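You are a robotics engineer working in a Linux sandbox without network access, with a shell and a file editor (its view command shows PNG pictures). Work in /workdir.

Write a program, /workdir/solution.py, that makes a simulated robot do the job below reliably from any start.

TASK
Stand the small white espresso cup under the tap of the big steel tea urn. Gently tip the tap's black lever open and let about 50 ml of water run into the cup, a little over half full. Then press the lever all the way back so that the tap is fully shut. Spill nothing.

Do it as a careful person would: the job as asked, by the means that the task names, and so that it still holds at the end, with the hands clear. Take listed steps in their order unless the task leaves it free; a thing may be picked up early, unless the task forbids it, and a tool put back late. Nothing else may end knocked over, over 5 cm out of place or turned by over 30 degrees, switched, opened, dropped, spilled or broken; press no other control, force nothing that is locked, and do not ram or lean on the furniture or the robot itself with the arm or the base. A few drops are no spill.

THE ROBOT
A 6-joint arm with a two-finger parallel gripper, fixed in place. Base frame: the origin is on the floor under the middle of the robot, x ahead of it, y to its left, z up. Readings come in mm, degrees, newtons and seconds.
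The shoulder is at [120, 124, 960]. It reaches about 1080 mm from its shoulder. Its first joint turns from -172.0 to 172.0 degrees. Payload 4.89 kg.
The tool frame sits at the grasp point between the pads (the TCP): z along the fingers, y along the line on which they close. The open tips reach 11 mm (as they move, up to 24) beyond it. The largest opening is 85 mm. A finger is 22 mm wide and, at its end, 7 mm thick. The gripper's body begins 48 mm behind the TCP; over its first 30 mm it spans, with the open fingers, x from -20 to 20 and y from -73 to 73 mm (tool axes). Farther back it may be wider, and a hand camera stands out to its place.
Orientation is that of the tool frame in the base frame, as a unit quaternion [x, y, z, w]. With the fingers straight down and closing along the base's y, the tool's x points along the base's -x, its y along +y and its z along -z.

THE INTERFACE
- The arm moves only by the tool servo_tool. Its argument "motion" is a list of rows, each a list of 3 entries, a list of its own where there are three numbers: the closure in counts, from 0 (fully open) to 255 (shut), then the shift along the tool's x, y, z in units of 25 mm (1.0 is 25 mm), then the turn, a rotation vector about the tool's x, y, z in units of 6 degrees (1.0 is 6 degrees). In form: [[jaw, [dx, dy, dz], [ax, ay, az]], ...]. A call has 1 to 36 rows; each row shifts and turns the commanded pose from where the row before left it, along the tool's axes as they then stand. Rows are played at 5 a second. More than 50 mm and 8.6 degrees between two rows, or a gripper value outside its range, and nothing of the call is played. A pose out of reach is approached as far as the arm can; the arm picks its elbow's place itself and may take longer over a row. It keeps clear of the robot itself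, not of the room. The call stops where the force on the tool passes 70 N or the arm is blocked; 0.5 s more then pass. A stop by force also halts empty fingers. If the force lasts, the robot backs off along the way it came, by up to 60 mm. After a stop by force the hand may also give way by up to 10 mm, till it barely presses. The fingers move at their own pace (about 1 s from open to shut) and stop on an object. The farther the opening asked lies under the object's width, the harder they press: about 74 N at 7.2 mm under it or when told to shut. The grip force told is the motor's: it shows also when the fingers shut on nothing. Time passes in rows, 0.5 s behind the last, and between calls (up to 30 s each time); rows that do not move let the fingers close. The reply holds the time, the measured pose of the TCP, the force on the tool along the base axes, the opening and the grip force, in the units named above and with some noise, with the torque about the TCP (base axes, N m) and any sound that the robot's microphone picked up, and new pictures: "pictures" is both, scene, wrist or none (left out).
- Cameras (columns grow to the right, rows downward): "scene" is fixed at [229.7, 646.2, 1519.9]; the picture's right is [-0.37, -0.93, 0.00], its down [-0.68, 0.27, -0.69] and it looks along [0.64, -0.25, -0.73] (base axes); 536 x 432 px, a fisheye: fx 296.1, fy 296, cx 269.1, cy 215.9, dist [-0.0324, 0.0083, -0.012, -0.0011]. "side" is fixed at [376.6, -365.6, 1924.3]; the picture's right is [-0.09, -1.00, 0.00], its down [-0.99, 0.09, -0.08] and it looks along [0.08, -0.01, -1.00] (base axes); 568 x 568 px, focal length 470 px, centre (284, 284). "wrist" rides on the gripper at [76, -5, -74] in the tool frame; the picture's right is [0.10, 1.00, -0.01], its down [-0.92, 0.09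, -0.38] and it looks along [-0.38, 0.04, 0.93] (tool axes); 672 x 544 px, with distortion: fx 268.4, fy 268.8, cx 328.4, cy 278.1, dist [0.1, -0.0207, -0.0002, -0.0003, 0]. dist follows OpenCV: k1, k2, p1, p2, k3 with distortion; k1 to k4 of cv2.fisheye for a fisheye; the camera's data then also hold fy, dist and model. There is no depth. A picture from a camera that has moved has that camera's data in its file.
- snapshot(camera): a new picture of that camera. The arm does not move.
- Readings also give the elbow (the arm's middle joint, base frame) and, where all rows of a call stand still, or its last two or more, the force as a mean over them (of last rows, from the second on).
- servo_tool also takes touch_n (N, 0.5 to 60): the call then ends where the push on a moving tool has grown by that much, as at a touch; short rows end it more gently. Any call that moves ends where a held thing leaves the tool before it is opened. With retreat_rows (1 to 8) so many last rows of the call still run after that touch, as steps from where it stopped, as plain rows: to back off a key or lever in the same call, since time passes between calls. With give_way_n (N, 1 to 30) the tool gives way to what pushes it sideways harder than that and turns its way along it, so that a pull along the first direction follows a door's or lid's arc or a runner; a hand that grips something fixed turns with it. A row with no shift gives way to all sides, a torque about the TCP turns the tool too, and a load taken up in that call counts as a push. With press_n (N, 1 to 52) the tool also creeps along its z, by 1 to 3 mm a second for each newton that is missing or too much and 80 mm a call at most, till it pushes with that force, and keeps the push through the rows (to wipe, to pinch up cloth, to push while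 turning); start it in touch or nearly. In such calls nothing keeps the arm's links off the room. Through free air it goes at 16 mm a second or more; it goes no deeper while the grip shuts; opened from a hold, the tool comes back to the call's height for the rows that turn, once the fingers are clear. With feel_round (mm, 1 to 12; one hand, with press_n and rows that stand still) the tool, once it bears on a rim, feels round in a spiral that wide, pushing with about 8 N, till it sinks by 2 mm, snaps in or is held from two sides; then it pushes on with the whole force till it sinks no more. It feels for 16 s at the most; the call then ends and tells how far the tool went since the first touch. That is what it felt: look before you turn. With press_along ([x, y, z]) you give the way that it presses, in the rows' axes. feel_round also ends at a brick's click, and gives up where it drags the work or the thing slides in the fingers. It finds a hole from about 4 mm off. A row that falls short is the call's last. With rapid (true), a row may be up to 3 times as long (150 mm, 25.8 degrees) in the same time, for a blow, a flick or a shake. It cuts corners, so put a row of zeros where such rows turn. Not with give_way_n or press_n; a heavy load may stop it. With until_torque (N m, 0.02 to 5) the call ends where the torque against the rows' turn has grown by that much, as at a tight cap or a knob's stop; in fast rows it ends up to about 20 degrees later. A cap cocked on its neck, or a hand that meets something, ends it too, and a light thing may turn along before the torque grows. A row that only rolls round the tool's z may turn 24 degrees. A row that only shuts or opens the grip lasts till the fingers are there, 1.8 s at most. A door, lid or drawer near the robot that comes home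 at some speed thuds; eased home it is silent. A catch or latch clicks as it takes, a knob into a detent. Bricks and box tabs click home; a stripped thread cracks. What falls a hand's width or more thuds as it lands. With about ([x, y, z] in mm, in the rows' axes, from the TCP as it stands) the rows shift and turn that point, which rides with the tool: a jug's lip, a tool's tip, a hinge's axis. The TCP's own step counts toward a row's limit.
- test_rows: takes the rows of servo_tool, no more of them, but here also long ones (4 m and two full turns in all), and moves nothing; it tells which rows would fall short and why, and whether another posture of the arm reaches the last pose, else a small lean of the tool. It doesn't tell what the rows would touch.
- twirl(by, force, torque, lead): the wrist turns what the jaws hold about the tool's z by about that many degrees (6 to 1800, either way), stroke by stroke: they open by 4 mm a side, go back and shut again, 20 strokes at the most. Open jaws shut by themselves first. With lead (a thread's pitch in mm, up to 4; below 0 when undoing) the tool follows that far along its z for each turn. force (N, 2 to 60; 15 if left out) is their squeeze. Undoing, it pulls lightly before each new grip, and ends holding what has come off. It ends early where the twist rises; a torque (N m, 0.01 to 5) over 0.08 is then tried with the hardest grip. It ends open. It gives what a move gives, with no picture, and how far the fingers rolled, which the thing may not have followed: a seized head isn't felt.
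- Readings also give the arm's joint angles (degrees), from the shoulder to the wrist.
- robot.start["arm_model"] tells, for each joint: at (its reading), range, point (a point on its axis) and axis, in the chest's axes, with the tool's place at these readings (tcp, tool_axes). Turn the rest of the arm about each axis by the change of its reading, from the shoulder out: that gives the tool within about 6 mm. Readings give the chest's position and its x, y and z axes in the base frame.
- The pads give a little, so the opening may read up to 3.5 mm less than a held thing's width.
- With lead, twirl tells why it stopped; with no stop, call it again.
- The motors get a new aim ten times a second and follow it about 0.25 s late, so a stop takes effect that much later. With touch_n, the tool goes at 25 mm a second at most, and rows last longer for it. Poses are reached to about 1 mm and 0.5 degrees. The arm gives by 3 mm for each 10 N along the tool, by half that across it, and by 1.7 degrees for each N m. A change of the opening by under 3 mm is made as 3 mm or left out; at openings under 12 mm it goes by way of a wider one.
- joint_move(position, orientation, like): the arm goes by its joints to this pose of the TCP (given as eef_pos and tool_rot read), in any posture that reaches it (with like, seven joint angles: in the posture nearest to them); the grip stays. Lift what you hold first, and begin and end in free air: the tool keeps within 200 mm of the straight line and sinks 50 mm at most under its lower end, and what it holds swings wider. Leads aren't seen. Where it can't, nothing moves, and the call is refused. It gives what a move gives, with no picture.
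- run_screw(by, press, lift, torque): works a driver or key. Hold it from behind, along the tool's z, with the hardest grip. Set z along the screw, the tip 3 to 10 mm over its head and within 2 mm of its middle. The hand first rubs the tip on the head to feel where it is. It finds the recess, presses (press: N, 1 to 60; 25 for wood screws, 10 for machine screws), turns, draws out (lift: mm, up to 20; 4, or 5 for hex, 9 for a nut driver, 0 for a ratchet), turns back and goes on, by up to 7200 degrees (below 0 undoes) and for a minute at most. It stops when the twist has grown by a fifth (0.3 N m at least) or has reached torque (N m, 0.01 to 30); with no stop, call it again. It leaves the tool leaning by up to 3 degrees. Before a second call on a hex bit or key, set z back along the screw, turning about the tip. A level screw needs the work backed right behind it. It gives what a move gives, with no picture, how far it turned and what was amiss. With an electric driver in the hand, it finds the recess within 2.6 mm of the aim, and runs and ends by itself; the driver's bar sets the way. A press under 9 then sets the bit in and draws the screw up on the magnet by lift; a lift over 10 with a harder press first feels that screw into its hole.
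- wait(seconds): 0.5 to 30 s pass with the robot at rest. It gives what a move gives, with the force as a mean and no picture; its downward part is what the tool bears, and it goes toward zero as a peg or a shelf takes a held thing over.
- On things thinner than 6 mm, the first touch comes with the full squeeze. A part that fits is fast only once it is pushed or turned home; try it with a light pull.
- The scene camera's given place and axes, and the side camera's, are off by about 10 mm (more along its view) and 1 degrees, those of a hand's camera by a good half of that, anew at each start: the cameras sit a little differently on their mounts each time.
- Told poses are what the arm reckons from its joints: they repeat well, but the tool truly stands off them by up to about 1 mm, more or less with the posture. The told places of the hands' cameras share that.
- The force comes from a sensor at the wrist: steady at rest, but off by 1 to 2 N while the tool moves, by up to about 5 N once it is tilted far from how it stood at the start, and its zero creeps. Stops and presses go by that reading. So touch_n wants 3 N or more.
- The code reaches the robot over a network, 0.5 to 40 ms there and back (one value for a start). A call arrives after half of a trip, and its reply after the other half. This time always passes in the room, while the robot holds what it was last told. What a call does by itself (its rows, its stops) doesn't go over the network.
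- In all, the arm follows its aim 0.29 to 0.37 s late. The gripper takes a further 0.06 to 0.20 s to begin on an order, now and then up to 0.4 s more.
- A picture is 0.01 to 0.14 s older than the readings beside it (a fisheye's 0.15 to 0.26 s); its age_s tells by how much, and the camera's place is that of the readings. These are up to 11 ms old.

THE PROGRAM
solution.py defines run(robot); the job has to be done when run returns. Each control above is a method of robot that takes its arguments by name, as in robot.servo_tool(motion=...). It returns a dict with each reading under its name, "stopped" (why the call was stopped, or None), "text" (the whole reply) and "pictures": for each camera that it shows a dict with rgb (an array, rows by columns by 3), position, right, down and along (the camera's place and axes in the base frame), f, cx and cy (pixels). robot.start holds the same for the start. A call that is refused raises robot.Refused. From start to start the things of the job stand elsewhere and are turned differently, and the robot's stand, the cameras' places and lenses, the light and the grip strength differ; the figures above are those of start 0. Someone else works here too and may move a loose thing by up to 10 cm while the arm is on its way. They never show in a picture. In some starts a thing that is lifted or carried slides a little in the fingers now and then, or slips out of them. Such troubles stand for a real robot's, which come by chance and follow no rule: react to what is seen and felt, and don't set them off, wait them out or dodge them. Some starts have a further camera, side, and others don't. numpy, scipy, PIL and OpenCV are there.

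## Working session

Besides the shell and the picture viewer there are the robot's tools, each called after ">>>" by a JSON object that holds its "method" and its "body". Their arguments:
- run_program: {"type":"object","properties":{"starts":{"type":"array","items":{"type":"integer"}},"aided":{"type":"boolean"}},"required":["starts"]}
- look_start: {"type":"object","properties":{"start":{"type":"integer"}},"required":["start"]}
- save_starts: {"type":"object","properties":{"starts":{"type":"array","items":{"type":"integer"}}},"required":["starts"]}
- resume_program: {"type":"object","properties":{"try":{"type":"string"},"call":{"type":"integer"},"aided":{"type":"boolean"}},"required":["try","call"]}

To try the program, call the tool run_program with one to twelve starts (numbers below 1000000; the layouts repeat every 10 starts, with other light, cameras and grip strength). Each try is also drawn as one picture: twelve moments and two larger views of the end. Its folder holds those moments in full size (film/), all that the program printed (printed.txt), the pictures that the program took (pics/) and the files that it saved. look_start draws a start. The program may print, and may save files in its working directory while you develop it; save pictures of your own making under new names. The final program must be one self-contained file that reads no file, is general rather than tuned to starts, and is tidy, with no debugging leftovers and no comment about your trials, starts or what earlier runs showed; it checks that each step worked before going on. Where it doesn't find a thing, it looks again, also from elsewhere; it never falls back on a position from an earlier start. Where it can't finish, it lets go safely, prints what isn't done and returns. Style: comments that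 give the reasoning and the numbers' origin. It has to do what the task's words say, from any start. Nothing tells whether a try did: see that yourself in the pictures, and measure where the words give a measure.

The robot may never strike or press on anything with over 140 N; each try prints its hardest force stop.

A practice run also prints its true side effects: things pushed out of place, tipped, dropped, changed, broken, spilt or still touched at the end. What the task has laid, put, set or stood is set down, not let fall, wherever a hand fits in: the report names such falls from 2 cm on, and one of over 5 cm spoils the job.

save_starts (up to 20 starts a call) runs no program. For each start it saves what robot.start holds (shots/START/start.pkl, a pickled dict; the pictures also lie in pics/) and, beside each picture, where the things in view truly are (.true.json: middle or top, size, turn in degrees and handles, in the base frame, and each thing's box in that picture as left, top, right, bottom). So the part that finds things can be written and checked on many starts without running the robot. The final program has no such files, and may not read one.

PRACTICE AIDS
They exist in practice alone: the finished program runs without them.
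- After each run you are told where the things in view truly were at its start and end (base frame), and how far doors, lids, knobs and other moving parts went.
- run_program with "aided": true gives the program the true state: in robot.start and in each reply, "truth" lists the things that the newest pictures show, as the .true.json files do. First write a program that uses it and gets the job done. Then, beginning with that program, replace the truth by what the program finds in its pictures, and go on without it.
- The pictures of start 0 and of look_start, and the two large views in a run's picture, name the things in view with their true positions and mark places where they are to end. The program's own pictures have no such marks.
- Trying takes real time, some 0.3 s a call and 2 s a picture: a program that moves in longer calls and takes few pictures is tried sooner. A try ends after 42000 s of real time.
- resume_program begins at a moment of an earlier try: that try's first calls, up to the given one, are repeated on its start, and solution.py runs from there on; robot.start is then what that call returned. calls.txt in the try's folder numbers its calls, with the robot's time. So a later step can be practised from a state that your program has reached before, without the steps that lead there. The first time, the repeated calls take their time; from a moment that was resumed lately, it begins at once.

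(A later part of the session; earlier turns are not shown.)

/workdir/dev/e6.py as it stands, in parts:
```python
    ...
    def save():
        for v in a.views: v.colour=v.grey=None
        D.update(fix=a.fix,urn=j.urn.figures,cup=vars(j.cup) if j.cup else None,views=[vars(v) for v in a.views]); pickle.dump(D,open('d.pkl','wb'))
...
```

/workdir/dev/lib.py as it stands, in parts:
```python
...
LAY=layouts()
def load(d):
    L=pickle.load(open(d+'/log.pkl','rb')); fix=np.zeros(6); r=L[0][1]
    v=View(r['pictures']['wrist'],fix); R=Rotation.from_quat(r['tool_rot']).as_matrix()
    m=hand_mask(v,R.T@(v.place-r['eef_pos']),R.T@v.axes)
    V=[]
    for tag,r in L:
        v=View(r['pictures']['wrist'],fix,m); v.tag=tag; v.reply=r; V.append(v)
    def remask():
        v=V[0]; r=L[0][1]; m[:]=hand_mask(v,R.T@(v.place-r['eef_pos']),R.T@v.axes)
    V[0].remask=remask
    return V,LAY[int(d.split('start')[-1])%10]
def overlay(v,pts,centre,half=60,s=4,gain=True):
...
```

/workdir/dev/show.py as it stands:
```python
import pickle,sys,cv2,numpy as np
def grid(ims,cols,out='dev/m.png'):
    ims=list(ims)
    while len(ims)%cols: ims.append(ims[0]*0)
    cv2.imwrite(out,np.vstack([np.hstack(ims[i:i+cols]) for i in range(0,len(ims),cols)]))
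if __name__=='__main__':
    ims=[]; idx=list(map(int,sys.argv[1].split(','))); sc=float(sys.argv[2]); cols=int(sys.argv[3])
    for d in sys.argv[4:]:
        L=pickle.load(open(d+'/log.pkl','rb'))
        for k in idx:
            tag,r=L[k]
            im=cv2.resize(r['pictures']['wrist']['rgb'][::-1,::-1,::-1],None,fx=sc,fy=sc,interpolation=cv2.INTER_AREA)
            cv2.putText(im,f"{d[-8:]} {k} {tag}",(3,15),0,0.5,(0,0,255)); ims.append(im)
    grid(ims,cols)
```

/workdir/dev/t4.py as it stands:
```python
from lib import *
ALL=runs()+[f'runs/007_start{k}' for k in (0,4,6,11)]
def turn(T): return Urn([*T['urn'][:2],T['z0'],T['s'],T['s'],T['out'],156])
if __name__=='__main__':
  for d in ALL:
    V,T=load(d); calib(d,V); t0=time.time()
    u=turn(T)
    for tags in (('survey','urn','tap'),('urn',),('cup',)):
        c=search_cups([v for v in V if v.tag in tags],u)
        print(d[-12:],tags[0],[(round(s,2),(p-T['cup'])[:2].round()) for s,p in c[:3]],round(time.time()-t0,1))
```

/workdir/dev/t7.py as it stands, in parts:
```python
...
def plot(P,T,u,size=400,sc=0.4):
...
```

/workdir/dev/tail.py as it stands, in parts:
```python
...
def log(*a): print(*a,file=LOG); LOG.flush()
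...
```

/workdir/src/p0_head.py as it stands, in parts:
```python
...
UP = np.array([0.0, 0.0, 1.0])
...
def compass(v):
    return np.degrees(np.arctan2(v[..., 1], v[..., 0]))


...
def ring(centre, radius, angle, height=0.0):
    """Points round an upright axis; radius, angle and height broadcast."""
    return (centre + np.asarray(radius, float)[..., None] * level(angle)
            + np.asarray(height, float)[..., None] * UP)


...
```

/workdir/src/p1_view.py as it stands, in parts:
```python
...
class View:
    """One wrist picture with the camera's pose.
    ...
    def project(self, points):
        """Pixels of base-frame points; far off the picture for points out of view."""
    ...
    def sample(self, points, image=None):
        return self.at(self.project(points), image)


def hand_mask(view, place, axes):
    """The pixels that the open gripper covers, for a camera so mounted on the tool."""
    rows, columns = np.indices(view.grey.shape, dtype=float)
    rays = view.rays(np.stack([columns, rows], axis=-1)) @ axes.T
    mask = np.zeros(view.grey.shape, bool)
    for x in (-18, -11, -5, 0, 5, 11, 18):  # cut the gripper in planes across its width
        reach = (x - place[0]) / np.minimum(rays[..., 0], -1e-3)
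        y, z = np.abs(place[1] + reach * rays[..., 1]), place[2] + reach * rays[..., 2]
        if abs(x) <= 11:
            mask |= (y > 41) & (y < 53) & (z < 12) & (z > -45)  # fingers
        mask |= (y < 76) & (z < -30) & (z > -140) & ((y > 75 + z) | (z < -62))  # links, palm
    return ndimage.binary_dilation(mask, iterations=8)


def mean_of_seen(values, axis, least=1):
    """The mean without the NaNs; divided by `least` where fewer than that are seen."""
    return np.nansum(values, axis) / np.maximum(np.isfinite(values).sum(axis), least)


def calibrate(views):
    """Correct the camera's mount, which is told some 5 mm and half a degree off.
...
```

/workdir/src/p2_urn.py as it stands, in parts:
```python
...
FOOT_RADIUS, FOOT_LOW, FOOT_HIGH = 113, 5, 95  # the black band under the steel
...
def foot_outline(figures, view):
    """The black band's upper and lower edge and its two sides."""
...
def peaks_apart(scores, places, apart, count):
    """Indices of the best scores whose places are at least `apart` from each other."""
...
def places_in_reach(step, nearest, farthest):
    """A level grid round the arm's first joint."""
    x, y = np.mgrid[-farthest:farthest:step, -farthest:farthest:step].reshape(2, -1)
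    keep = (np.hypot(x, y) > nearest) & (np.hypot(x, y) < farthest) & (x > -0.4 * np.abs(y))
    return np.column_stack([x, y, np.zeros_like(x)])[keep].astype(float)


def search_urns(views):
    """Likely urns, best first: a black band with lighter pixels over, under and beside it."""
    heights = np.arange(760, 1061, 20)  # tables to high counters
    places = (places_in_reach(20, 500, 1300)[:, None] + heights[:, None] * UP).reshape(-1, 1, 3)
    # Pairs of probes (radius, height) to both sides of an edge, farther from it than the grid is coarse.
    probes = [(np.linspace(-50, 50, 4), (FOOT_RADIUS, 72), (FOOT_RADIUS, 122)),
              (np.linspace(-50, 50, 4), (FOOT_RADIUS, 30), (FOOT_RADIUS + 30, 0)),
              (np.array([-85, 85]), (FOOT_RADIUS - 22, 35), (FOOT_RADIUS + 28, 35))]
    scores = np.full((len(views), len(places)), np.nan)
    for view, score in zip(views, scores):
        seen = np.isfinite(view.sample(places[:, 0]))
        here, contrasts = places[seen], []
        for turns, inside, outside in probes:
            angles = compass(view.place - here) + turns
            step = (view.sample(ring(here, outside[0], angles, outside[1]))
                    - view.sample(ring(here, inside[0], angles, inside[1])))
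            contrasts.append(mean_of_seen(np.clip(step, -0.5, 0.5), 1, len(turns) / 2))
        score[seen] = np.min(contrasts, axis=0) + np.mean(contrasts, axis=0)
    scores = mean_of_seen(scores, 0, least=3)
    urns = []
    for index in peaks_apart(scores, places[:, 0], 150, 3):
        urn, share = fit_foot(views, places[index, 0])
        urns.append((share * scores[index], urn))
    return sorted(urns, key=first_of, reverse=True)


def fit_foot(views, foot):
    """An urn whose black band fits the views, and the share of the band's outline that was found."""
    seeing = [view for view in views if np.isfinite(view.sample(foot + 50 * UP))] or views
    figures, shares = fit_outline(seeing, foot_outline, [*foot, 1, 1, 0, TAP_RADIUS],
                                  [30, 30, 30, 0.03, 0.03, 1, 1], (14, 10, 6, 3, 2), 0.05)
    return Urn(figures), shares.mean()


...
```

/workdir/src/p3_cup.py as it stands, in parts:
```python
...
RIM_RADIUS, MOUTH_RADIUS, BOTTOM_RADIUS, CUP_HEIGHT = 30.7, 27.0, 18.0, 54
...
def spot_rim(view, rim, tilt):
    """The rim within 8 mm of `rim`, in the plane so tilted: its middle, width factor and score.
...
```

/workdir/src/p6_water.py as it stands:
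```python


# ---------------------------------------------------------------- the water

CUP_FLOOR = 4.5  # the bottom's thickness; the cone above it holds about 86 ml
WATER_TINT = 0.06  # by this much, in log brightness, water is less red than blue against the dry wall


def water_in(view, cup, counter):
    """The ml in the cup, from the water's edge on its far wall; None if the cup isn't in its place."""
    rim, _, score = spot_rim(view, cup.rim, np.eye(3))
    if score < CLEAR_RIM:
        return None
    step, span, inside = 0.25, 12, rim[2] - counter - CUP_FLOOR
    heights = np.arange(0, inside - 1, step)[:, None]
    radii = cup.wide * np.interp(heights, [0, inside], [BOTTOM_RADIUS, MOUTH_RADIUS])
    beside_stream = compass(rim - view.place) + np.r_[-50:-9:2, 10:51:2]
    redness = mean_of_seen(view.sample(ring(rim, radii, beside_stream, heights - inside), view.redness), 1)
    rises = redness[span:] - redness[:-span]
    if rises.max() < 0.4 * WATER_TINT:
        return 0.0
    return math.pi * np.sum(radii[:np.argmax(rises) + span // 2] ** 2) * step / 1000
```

View /workdir/dev/m.png

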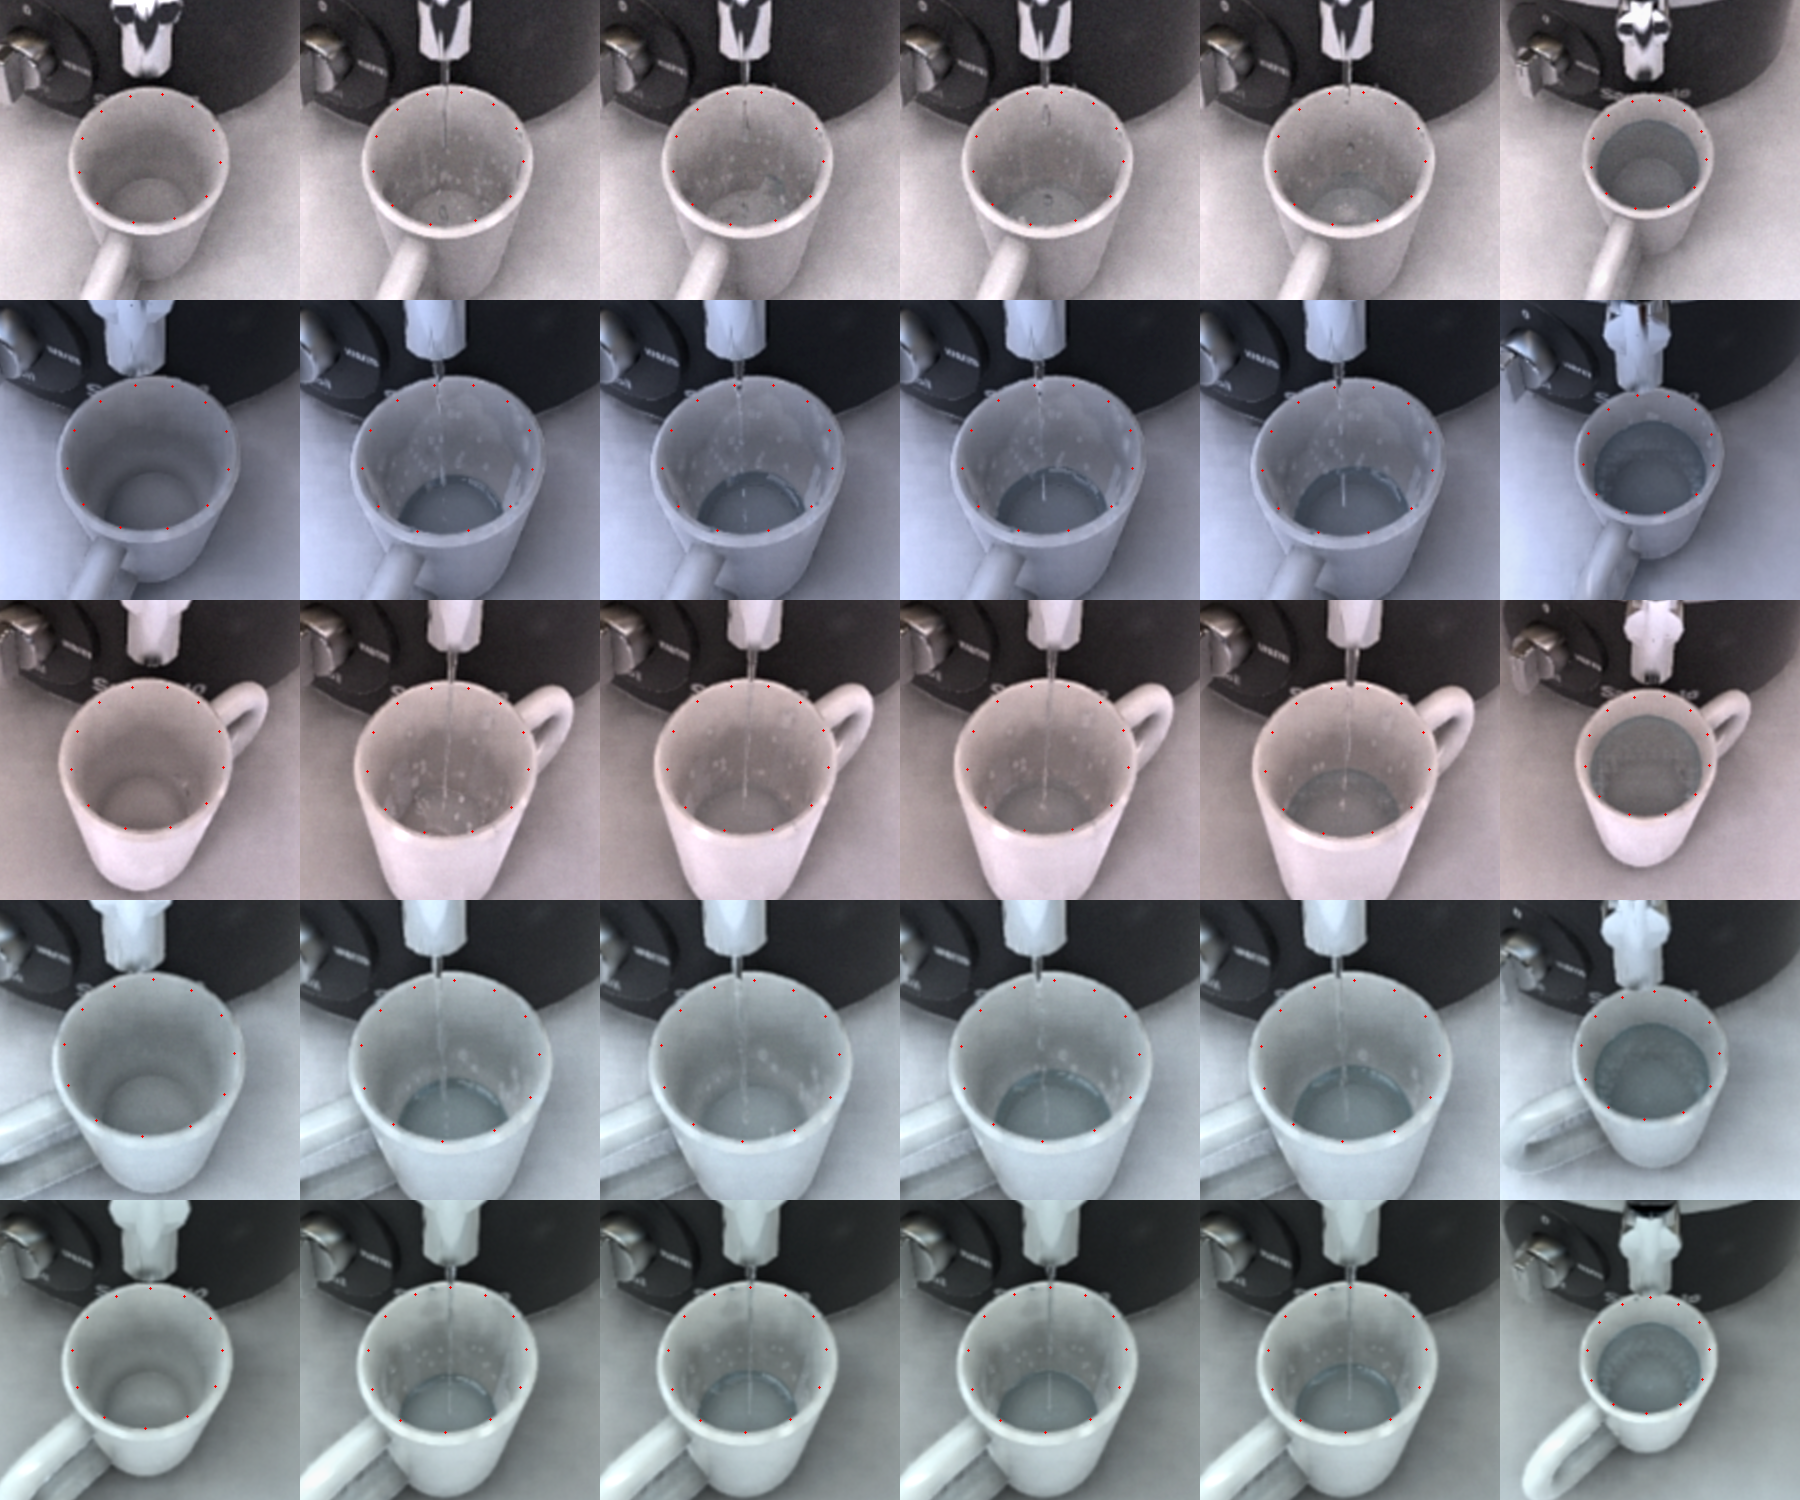

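```bash
cd /workdir && cat > dev/t19.py <<'E'
from lib import *
import matplotlib; matplotlib.use('Agg'); import matplotlib.pyplot as plt
DS=sys.argv[1:]
fig,ax=plt.subplots(len(DS),2,figsize=(16,2.6*len(DS)))
for a,d in zip(ax,DS):
    D=pickle.load(open(d+'/d.pkl','rb')); cup=SimpleNamespace(**D['cup']); counter=D['urn'][2]; out=[]
    for k,(_,r) in enumerate(D['pour']):
        view=View(r['pictures']['wrist'],D['fix']); rim,_,sc=spot_rim(view,cup.rim,np.eye(3))
        step, span, inside = 0.25, 12, rim[2] - counter - CUP_FLOOR
        heights = np.arange(0, inside - 1, step)[:, None]
        radii = cup.wide * np.interp(heights, [0, inside], [BOTTOM_RADIUS, MOUTH_RADIUS])
        P=ring(rim, radii, compass(rim - view.place) + np.r_[-50:-9:2, 10:51:2], heights - inside)
        red=mean_of_seen(view.sample(P, view.redness), 1); g=mean_of_seen(view.sample(P), 1)
        out.append(int(1000*(red[span:]-red[:-span]).max()))
        if k%4==0 or k==len(D['pour'])-1: a[0].plot(heights,red); a[1].plot(heights,g)
    print(d,out,round(sc,2))
plt.tight_layout(); plt.savefig('dev/m.png',dpi=80)
E
timeout 300 python dev/t19.py runs/017_*
```

```text
Traceback (most recent call last):
  File "/workdir/dev/t19.py", line 2, in <module>
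    import matplotlib; matplotlib.use('Agg'); import matplotlib.pyplot as plt
    ^^^^^^^^^^^^^^^^^
ModuleNotFoundError: No module named 'matplotlib'
```

```bash
cd /workdir && cat > dev/t19.py <<'E'
from lib import *
ims=[]
for d in sys.argv[1:]:
    D=pickle.load(open(d+'/d.pkl','rb')); cup=SimpleNamespace(**D['cup']); counter=D['urn'][2]; out=[]; im=np.full((300,560,3),255,np.uint8); scs=[]
    for k,(_,r) in enumerate(D['pour']):
        view=View(r['pictures']['wrist'],D['fix']); rim,_,sc=spot_rim(view,cup.rim,np.eye(3)); scs.append(sc)
        step, span, inside = 0.25, 12, rim[2] - counter - CUP_FLOOR
        heights = np.arange(0, inside - 1, step)[:, None]
        radii = cup.wide * np.interp(heights, [0, inside], [BOTTOM_RADIUS, MOUTH_RADIUS])
        P=ring(rim, radii, compass(rim - view.place) + np.r_[-50:-9:2, 10:51:2], heights - inside)
        red=mean_of_seen(view.sample(P, view.redness), 1)
        out.append(int(1000*(red[span:]-red[:-span]).max()))
        if k==0: r0=red.mean()
        if k%4==0 or k==len(D['pour'])-1: cv2.polylines(im,[np.c_[heights*10,60-(red-r0)*1500].astype(np.int32)],False,(k*12,150-k*6,255-k*10))
    print(d,out,round(min(scs),2)); ims.append(im)
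grid(ims,3)
E
timeout 300 python dev/t19.py runs/017_*
```

```text
runs/017_start20 [7, 3, 21, 30, 31, 32, 62, 62, 56, 58, 59, 64, 62, 61, 69, 59, 70, 63, 62, 67, 65, 67, 67, 63, 55, 58, 65, 64, 65, 52, 57, 64, 65, 69, 56, 56] 2.75
runs/017_start21 [6, 68, 71, 76, 83, 80, 79, 76, 87, 83, 81, 84, 81, 83, 82, 86, 92, 91, 80, 85, 69, 70] 2.42
runs/017_start22 [2, 8, 19, 23, 68, 61, 67, 65, 65, 66, 69, 63, 69, 66, 72, 80, 82, 68, 65] 2.48
runs/017_start23 [4, 75, 20, 83, 82, 89, 84, 89, 94, 98, 91, 91, 94, 96, 97, 97, 103, 101, 79, 82, 66, 66] 2.4
runs/017_start24 [3, 62, 74, 64, 72, 72, 75, 78, 82, 80, 84, 83, 81, 85, 87, 84, 89, 91, 97, 89, 73, 73, 59, 59] 2.53
```

View /workdir/dev/m.png

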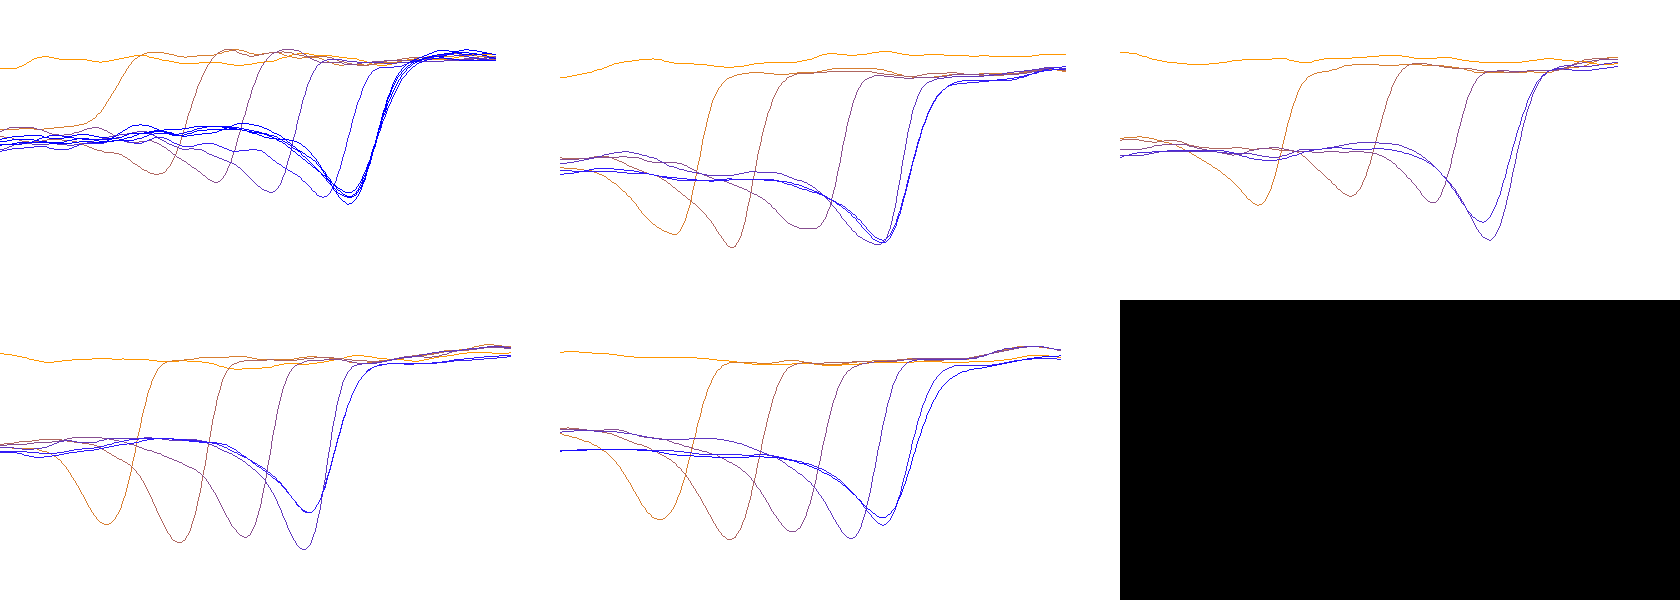

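```bash
cd /workdir && sed -i 's/rises.max() < 0.4 \* WATER_TINT/rises.max() < WATER_TINT \/ 4/' src/p6_water.py && cat > dev/surveys.py <<'E'
from lib import *
import json,os,re
from t4 import ALL
def picview(f,fix,mask=None):
    p=json.load(open(f[:-4]+'.json')); p['rgb']=cv2.imread(f)[...,::-1].copy(); return View(p,fix,mask)
def survey_of(d):
    if os.path.exists(d+'/log.pkl'):
        V,T=load(d); W=[v for v in V if v.tag=='survey']
        for v in W: v.reply=None
    else:
        D=pickle.load(open(d+'/d.pkl','rb')); T=LAY[int(d.split('start')[-1])%10]; fix=np.zeros(6)
        W=[picview(f,fix,D['views'][0]['hand']) for f in sorted(glob.glob(d+'/pics/*_wrist.png'))[2:8]]
    f='dev/cache/s_'+d.replace('/','_')+'.npy'
    if os.path.exists(f): W[0].fix[:]=np.load(f)
    else: calibrate(W); np.save(f,W[0].fix)
    return W,T
SURV=ALL+sorted(glob.glob('runs/011_*')+glob.glob('runs/017_*'))
E
cat > dev/t20.py <<'E'
from surveys import *
ims=[]
for d in SURV:
    W,T=survey_of(d); U=search_urns(W)
    print(d[5:],[(round(float(s),2),int(np.linalg.norm((u.foot-T['urn'])[:2]))) for s,u in U])
    c=np.r_[T['urn'][:2],T['z0']]; v=min(W,key=lambda v:np.linalg.norm(v.project(c)-v.middle)); a=compass(v.place-c)
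    ims.append(overlay(v,np.r_[ring(c,113*T['s'],a+np.array([[-80],[80]]),np.arange(100,420,20)*T['s']).reshape(-1,3),ring(c,113*T['s'],a+np.arange(-80,81,20),380*T['s'])],c+200*UP,135,1))
grid(ims,7)
E
timeout 570 python dev/t20.py
```

```text
008_start1 [(0.79, 19), (0.65, 20), (0.24, 601)]
008_start2 [(0.63, 16), (0.26, 622), (0.24, 568)]
008_start3 [(0.78, 48), (0.27, 625), (0.12, 457)]
008_start5 [(0.85, 12), (0.19, 649), (0.18, 618)]
008_start7 [(0.79, 15), (0.48, 434), (0.22, 603)]
008_start8 [(0.93, 7), (0.2, 552), (0.19, 594)]
008_start9 [(0.86, 10), (0.23, 556), (0.1, 504)]
008_start13 [(0.9, 9), (0.31, 384), (0.23, 603)]
008_start14 [(0.83, 5), (0.23, 622), (0.17, 454)]
008_start15 [(0.25, 602), (0.22, 641), (0.17, 421)]
008_start16 [(0.44, 2), (0.19, 597), (0.1, 1192)]
008_start20 [(0.81, 15), (0.19, 584), (0.15, 510)]
007_start0 [(0.9, 9), (0.24, 574), (0.14, 525)]
007_start4 [(0.86, 6), (0.2, 602), (0.18, 473)]
007_start6 [(0.47, 21), (0.2, 1015), (0.13, 585)]
007_start11 [(0.87, 14), (0.24, 586), (0.15, 400)]
011_start1 [(0.82, 15), (0.19, 588), (0.17, 517)]
011_start16 [(0.47, 4), (0.16, 668), (0.15, 593)]
011_start2 [(0.6, 4), (0.2, 594), (0.13, 453)]
011_start9 [(0.2, 628), (0.09, 422), (0.09, 478)]
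017_start20 [(0.79, 21), (0.27, 620), (0.16, 516)]
017_start21 [(0.56, 8), (0.14, 561), (0.07, 436)]
017_start22 [(0.57, 23), (0.23, 618), (0.12, 455)]
017_start23 [(0.83, 4), (0.28, 449), (0.2, 482)]
017_start24 [(0.81, 4), (0.28, 608), (0.19, 588)]
```

View /workdir/dev/m.png

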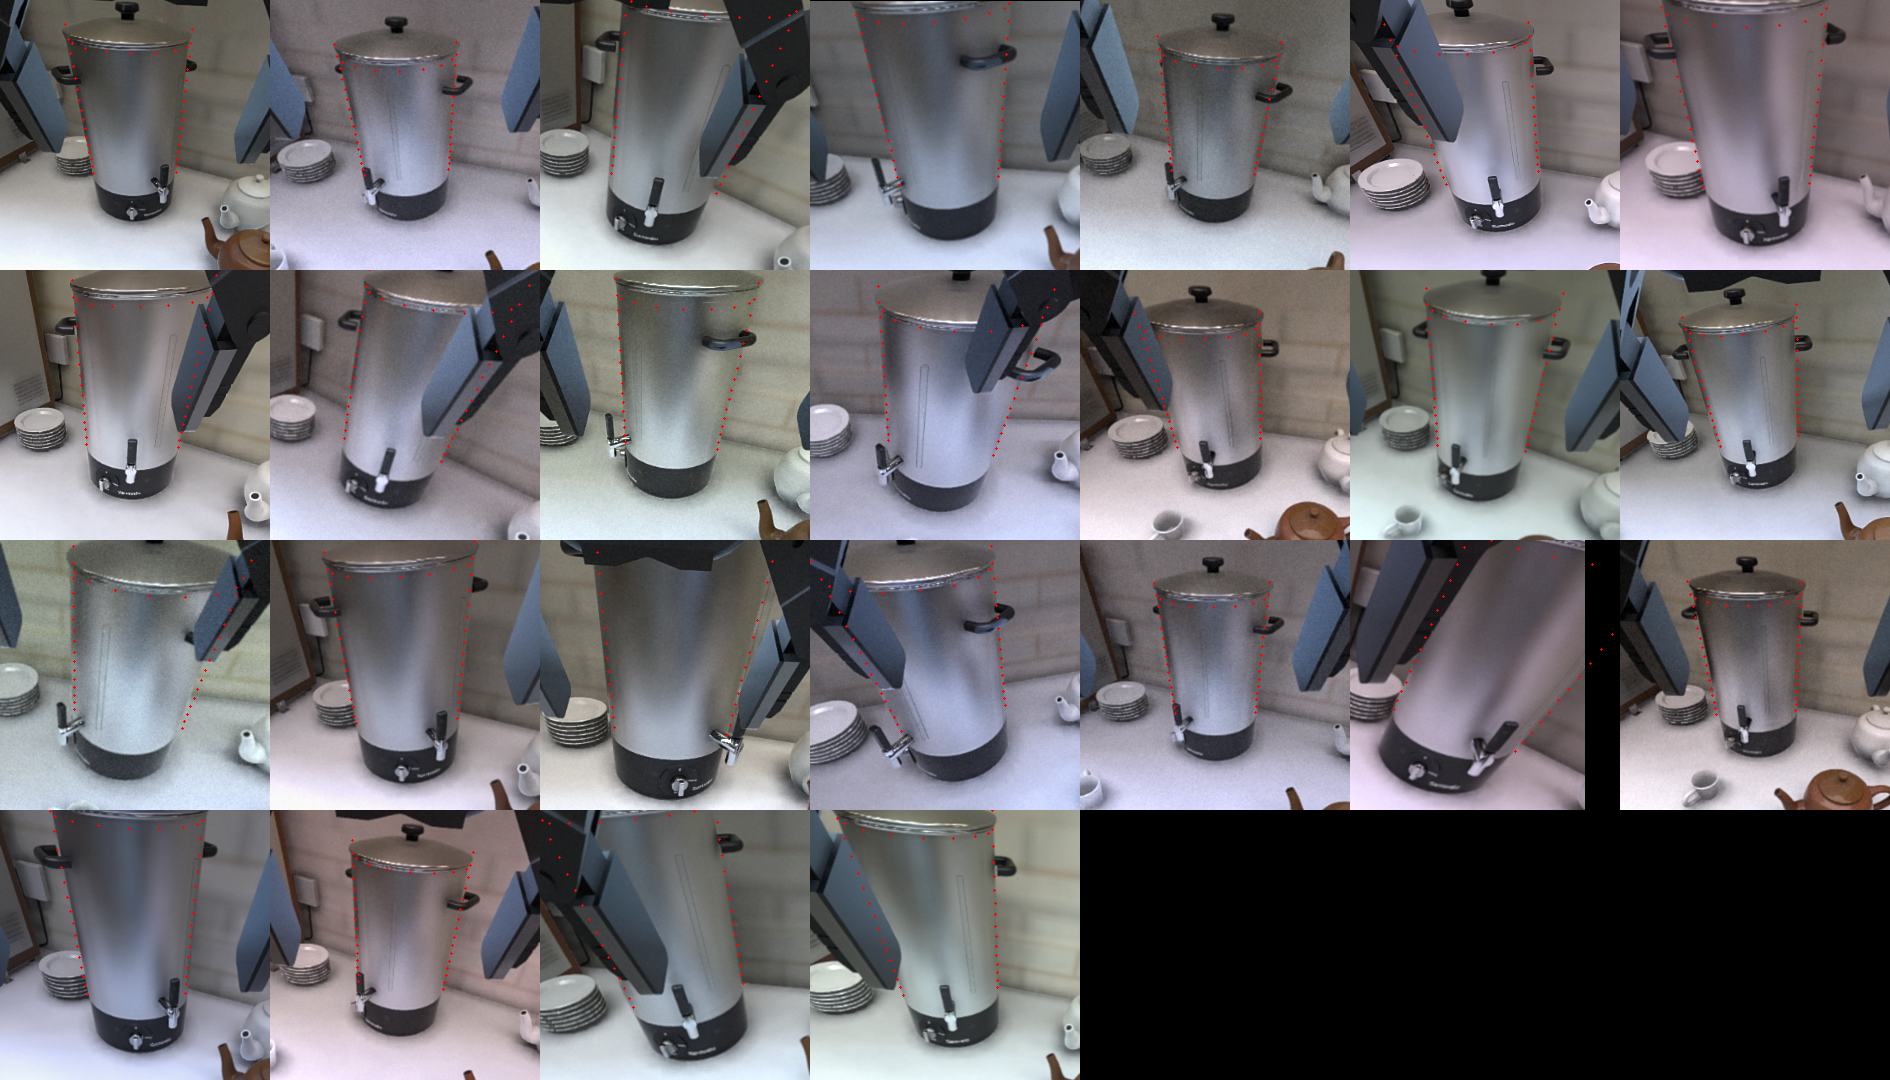

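```bash
cd /workdir && cat > dev/t21.py <<'E'
from surveys import *
ims=[]
probes = [(np.linspace(-50, 50, 4), (FOOT_RADIUS, 72), (FOOT_RADIUS, 122)),
              (np.linspace(-50, 50, 4), (FOOT_RADIUS, 30), (FOOT_RADIUS + 30, 0)),
              (np.array([-85, 85]), (FOOT_RADIUS - 22, 35), (FOOT_RADIUS + 28, 35))]
for d in ('runs/008_start15','runs/011_start9','runs/017_start22','runs/008_start16'):
    W,T=survey_of(d); here=np.r_[T['urn'][:2],T['z0']][None,None]; print(d,W[0].fix,here)
    U=search_urns(W); print([(round(s,2),u.figures[:5]) for s,u in U])
    for view in W:
        im=view.rgb[...,::-1].copy(); im[view.hand,1]=120; c=[]
        for turns, inside, outside in probes:
            angles = compass(view.place - here) + turns
            P,Q=ring(here, outside[0], angles, outside[1]),ring(here, inside[0], angles, inside[1])
            c.append((view.sample(P)-view.sample(Q))[0])
            for p in view.project(np.r_[P[0],Q[0]]): cv2.circle(im,p.astype(int),2,(0,0,255),-1)
        for s,u in U:
            for p in view.project(foot_outline(u.figures,view)[0]): cv2.circle(im,p.astype(int),1,(0,255,255),-1)
        if np.isfinite(c[0]).any(): print('  ',view.sample(here[0]),*c)
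        ims.append(cv2.resize(im[::-1,::-1],(320,256),interpolation=cv2.INTER_AREA))
grid(ims,6)
E
timeout 570 python dev/t21.py
```

```text
runs/008_start15 [ 1.98  0.04 -0.21 -0.7  -0.12 -0.1 ] [[[ 417.16 -876.28  917.  ]]]
[(np.float64(0.25), array([ 964.66, -624.35,  968.8 ,    0.91,    1.04])), (np.float64(0.22), array([1017.36, -651.06,  939.6 ,    0.96,    1.  ])), (np.float64(0.17), array([ 833.51, -809.51,  978.61,    1.06,    1.02]))]
   [3.93] [0.78 1.13 1.11 0.73] [0.37 1.16 1.16 0.91] [0.74 0.78]
   [4.03] [ nan 1.16 1.11 0.69] [0.42 1.13 1.1  0.92] [0.84 0.85]
runs/011_start9 [ 1.09  3.68  9.16  0.14 -0.06 -0.4 ] [[[ 460.85 -840.1   896.  ]]]
[(np.float64(0.2), array([1077.91, -721.84,  876.64,    1.01,    0.97])), (np.float64(0.09), array([ 808.1 , -599.5 , 1009.94,    0.99,    0.95])), (np.float64(0.09), array([ 900.68, -652.85,  948.2 ,    1.02,    1.01]))]
   [3.84] [0.83 1.2  1.05 0.6 ] [1.14 1.44 0.77 1.11] [1.   0.09]
runs/017_start22 [ 4.05  0.39  0.03  0.31 -0.1   0.13] [[[ 433.43 -830.63  874.  ]]]
[(np.float64(0.57), array([ 443.59, -851.28,  852.99,    1.  ,    1.  ])), (np.float64(0.23), array([1027.34, -657.18,  861.14,    1.01,    1.  ])), (np.float64(0.12), array([ 824.99, -596.92,  975.32,    0.98,    0.96]))]
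   [4.52] [-0.32  1.11  1.12  0.59] [1.2  1.25 1.26 0.93] [0.31 0.85]
   [3.88] [-0.41  1.05  1.08  0.51] [0.99 1.17 1.24 0.86] [-0.12  0.88]
runs/008_start16 [-1.52  0.14  0.32 -0.57  0.01 -0.49] [[[819.39 -54.55 891.  ]]]
[(np.float64(0.44), array([818.82, -52.37, 886.8 ,   1.  ,   0.98])), (np.float64(0.19), array([630.74, 512.36, 950.27,   1.05,   0.99])), (np.float64(0.1), array([ 665.08, 1127.49,  972.81,    1.03,    0.95]))]
   [5.03] [ nan  nan 1.09 0.62] [ nan 1.13 1.12 0.77] [ nan 0.01]
   [5.07] [0.52 1.01 1.04 0.47] [0.63 1.02 1.   0.61] [-0.06 -0.07]
   [4.95] [-0.07  1.03  1.04  0.54] [0.73 0.95 0.95 0.54] [-0.08 -0.01]
   [4.97] [0.84 0.75 1.11 0.64] [0.19 1.11 1.07 0.66] [0.32 0.04]
```

View /workdir/dev/m.png

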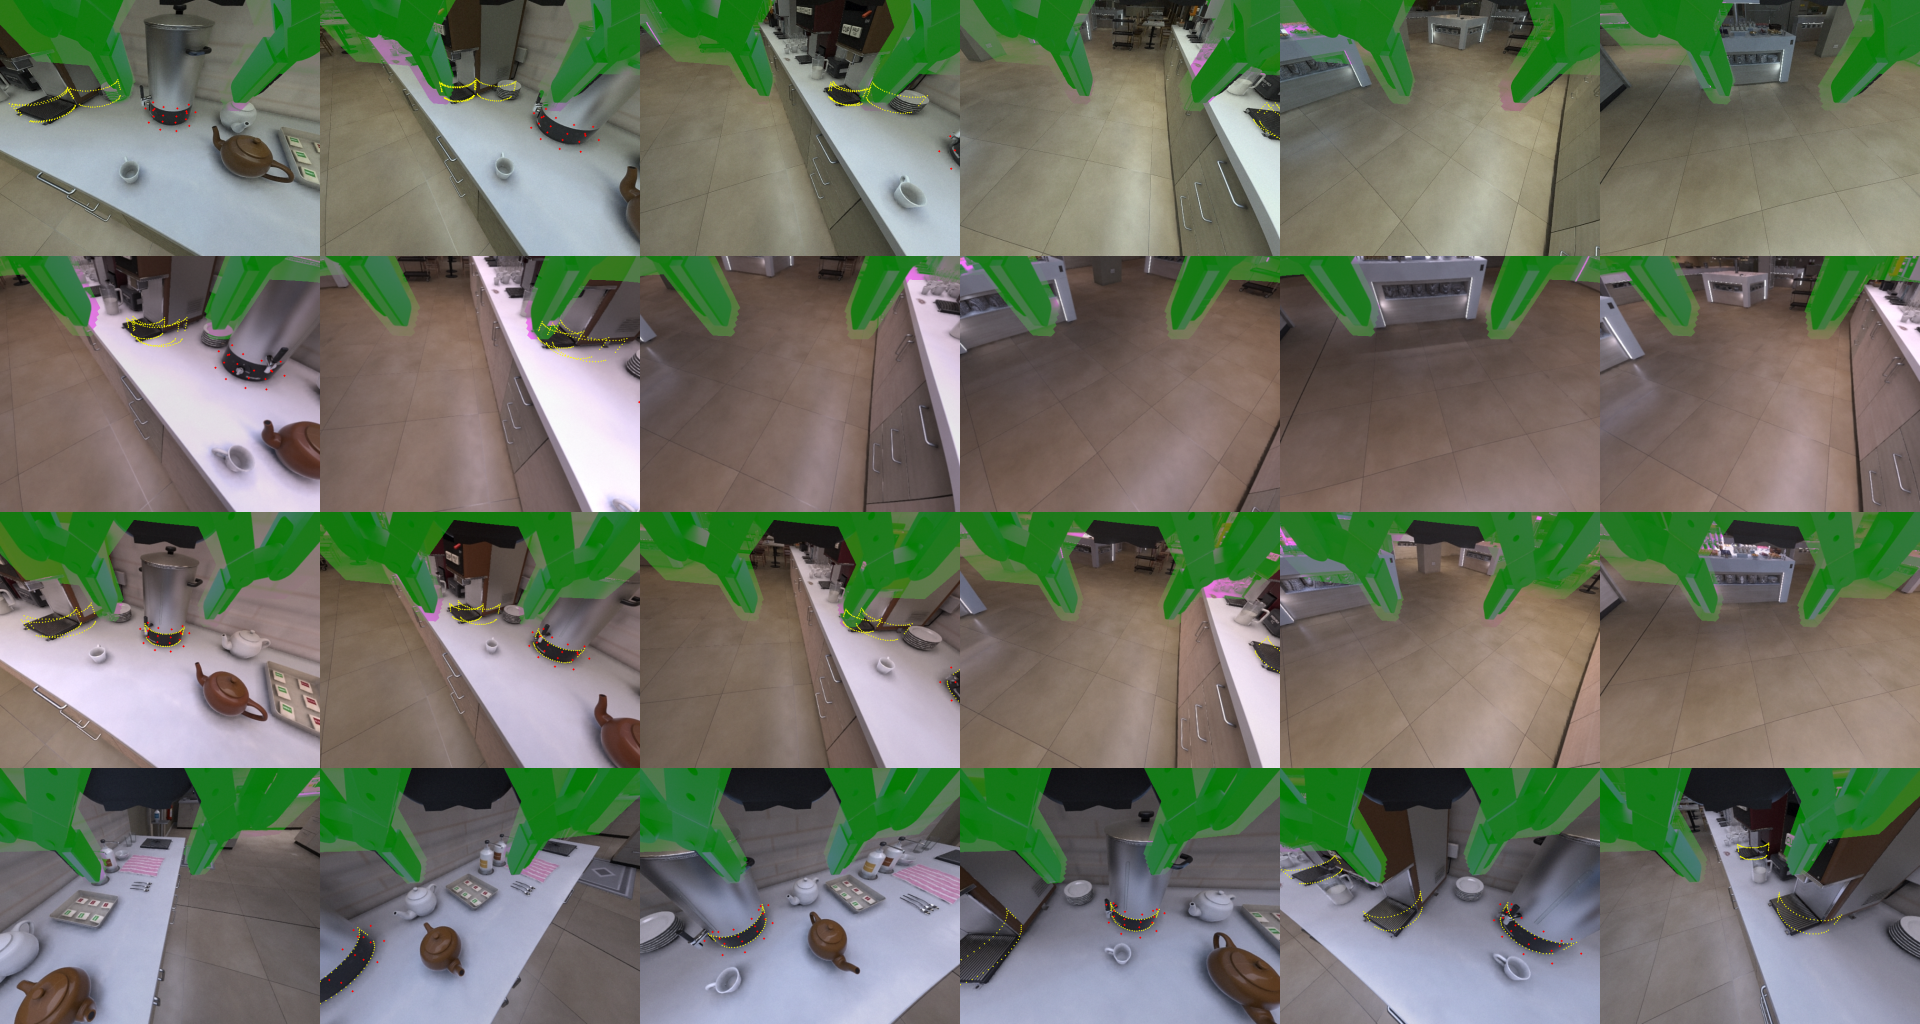

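```bash
cd /workdir && python - <<'E'
s=open('src/p2_urn.py').read()
a=s.index('def search_urns'); b=s.index('def fit_foot')
s=s[:a]+'''def urn_likeness(views, places):
    """About 1 where an urn stands: a black band between the lighter counter and tall, even steel."""
    def contrast(turns, inside, outside):
        """Between probes (radius, height) that are farther from the band's edge than the search is coarse."""
        dark, light = [view.sample(ring(here, radius, sight + turns, height)) for radius, height in (inside, outside)]
        return mean_of_seen(np.clip(light - dark, -0.3, 1), 1, len(turns) / 2)

    scores, front = np.full((len(views), len(places)), np.nan), np.linspace(-40, 40, 4)
    for view, score in zip(views, scores):
        seen = np.isfinite(view.sample(places))
        here = places[seen, None]
        sight = compass(view.place - here)
        over = contrast(front, (FOOT_RADIUS, 72), (FOOT_RADIUS, 122))
        under = contrast(front, (FOOT_RADIUS, 30), (FOOT_RADIUS + 30, 0))
        beside = contrast([-80, 80], (FOOT_RADIUS - 25, 25), (FOOT_RADIUS + 28, 25))
        steel = [view.sample(ring(here, FOOT_RADIUS, sight + front, height)) for height in (122, 210, 270, 330)]
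        uneven = mean_of_seen(np.minimum(np.abs(np.diff(steel, axis=0)), 0.6), (0, 2))
        score[seen] = np.minimum(over, under) * (1 + 0.3 * beside - uneven)
    return mean_of_seen(scores, 0, least=2)


def search_urn(views):
    """The likeliest urn, and its likeness times the share of its outline that was found."""
    heights = np.arange(760, 1061, 20)  # tables to high counters
    places = (places_in_reach(20, 500, 1300)[:, None] + heights[:, None] * UP).reshape(-1, 3)
    fits = [fit_foot(views, places[index]) for index in peaks_apart(urn_likeness(views, places), places, 150, 4)]
    return sorted([(share * urn_likeness(views, urn.foot[None])[0], urn, share) for urn, share in fits], key=first_of, reverse=True)


'''+s[b:]
open('src/p2_urn.py','w').write(s)
s=open('src/p1_view.py').read()
s=s.replace("((y > 75 + z) | (z < -62))","((y > 75 + z) | (z < -48))")
open('src/p1_view.py','w').write(s)
E
sed -i "s#sorted(glob.glob(d+'/pics/\*_wrist.png'))\[2:8\]#[f for f in sorted(glob.glob(d+'/pics/*_wrist.png')) if int(f[-13:-10])>1][:6]#" dev/surveys.py; ls runs/011_start9/pics | grep wrist.png | head -9 | tr '\n' ' '; head -12 runs/011_start9/calls.txt | tr '\n' ';'
cat > dev/t20.py <<'E'
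from surveys import *
for d in SURV:
    W,T=survey_of(d); t0=time.time(); U=search_urn(W)
    print(d[5:],[(round(float(s),2),round(float(sh),2),int(np.linalg.norm((u.foot-T['urn'])[:2]))) for s,u,sh in U],round(time.time()-t0,1))
E
timeout 570 python dev/t20.py
```

```text
000_wrist.png 001_wrist.png 007_wrist.png 010_wrist.png 013_wrist.png 017_wrist.png 020_wrist.png 025_wrist.png 028_wrist.png 1 0.1 s snapshot;2 4.3 s servo_tool;3 4.4 s test_rows;4 4.4 s test_rows;5 8.2 s servo_tool;6 8.2 s snapshot;7 8.2 s test_rows;8 10.6 s servo_tool;9 10.6 s snapshot;10 10.6 s test_rows;11 13.0 s servo_tool;12 13.0 s snapshot;008_start1 [(0.83, 0.92, 20), (0.81, 0.91, 19), (0.14, 0.36, 614), (0.05, 0.19, 431)] 1.9
008_start2 [(0.66, 0.77, 16), (0.12, 0.23, 582), (0.11, 0.36, 623), (0.04, 0.18, 395)] 1.9
008_start3 [(0.67, 0.79, 48), (0.66, 0.78, 49), (0.15, 0.31, 625), (0.04, 0.19, 450)] 1.7
008_start5 [(0.99, 0.95, 21), (0.99, 0.93, 14), (0.12, 0.22, 615), (0.1, 0.29, 645)] 1.9
008_start7 [(0.67, 0.9, 19), (0.54, 0.76, 10), (0.16, 0.31, 570), (0.08, 0.29, 610)] 1.9
008_start8 [(0.77, 0.93, 8), (0.76, 0.93, 7), (0.21, 0.49, 364), (0.1, 0.38, 580)] 1.7
008_start9 [(0.87, 0.89, 12), (0.68, 0.9, 6), (0.12, 0.24, 573), (0.03, 0.19, 488)] 1.6
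008_start13 [(0.71, 0.91, 9), (0.71, 0.91, 10), (0.17, 0.28, 602), (0.14, 0.22, 555)] 1.7
008_start14 [(0.66, 0.87, 6), (0.66, 0.87, 5), (0.15, 0.29, 595), (0.09, 0.27, 616)] 1.7
008_start15 [(0.94, 0.9, 8), (0.94, 0.91, 1), (0.16, 0.31, 645), (0.15, 0.29, 597)] 1.7
008_start16 [(0.58, 0.77, 2), (0.12, 0.25, 1099), (0.1, 0.25, 1314), (0.0, 0.23, 935)] 1.5
008_start20 [(0.72, 0.91, 15), (0.2, 0.47, 395), (0.16, 0.26, 724), (0.14, 0.26, 570)] 1.6
007_start0 [(0.78, 0.91, 9), (0.77, 0.91, 8), (0.15, 0.27, 575), (0.08, 0.19, 612)] 2.1
007_start4 [(0.65, 0.89, 7), (0.65, 0.88, 7), (0.18, 0.31, 573), (0.12, 0.3, 571)] 2.2
007_start6 [(0.58, 0.81, 21), (0.09, 0.29, 370), (0.06, 0.23, 963), (0.05, 0.28, 1173)] 2.1
007_start11 [(0.67, 0.89, 14), (0.66, 0.89, 13), (0.17, 0.32, 587), (0.03, 0.13, 439)] 2.0
011_start1 [(0.7, 0.82, 14), (0.54, 0.63, 3), (0.11, 0.22, 400), (0.06, 0.24, 582)] 1.7
011_start16 [(0.54, 0.8, 4), (0.13, 0.29, 562), (0.1, 0.34, 390), (0.01, 0.23, 1023)] 1.7
011_start2 [(0.66, 0.88, 9), (0.66, 0.88, 4), (0.11, 0.33, 562), (0.07, 0.21, 539)] 1.7
011_start9 [(0.27, 0.89, 10), (0.23, 0.75, 55), (0.2, 0.35, 628), (0.1, 0.25, 549)] 1.5
017_start20 [(0.86, 0.93, 15), (0.85, 0.92, 18), (0.76, 0.81, 22), (0.12, 0.27, 595)] 1.7
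017_start21 [(0.61, 0.86, 8), (0.61, 0.85, 10), (0.14, 0.23, 618), (0.09, 0.19, 382)] 1.6
017_start22 [(0.66, 0.89, 19), (0.66, 0.9, 22), (0.2, 0.34, 579), (0.14, 0.36, 400)] 1.5
017_start23 [(0.86, 0.83, 4), (0.85, 0.82, 4), (0.21, 0.33, 612), (0.07, 0.2, 473)] 1.6
017_start24 [(0.71, 0.88, 4), (0.71, 0.87, 4), (0.69, 0.84, 5), (0.18, 0.34, 605)] 1.7
```

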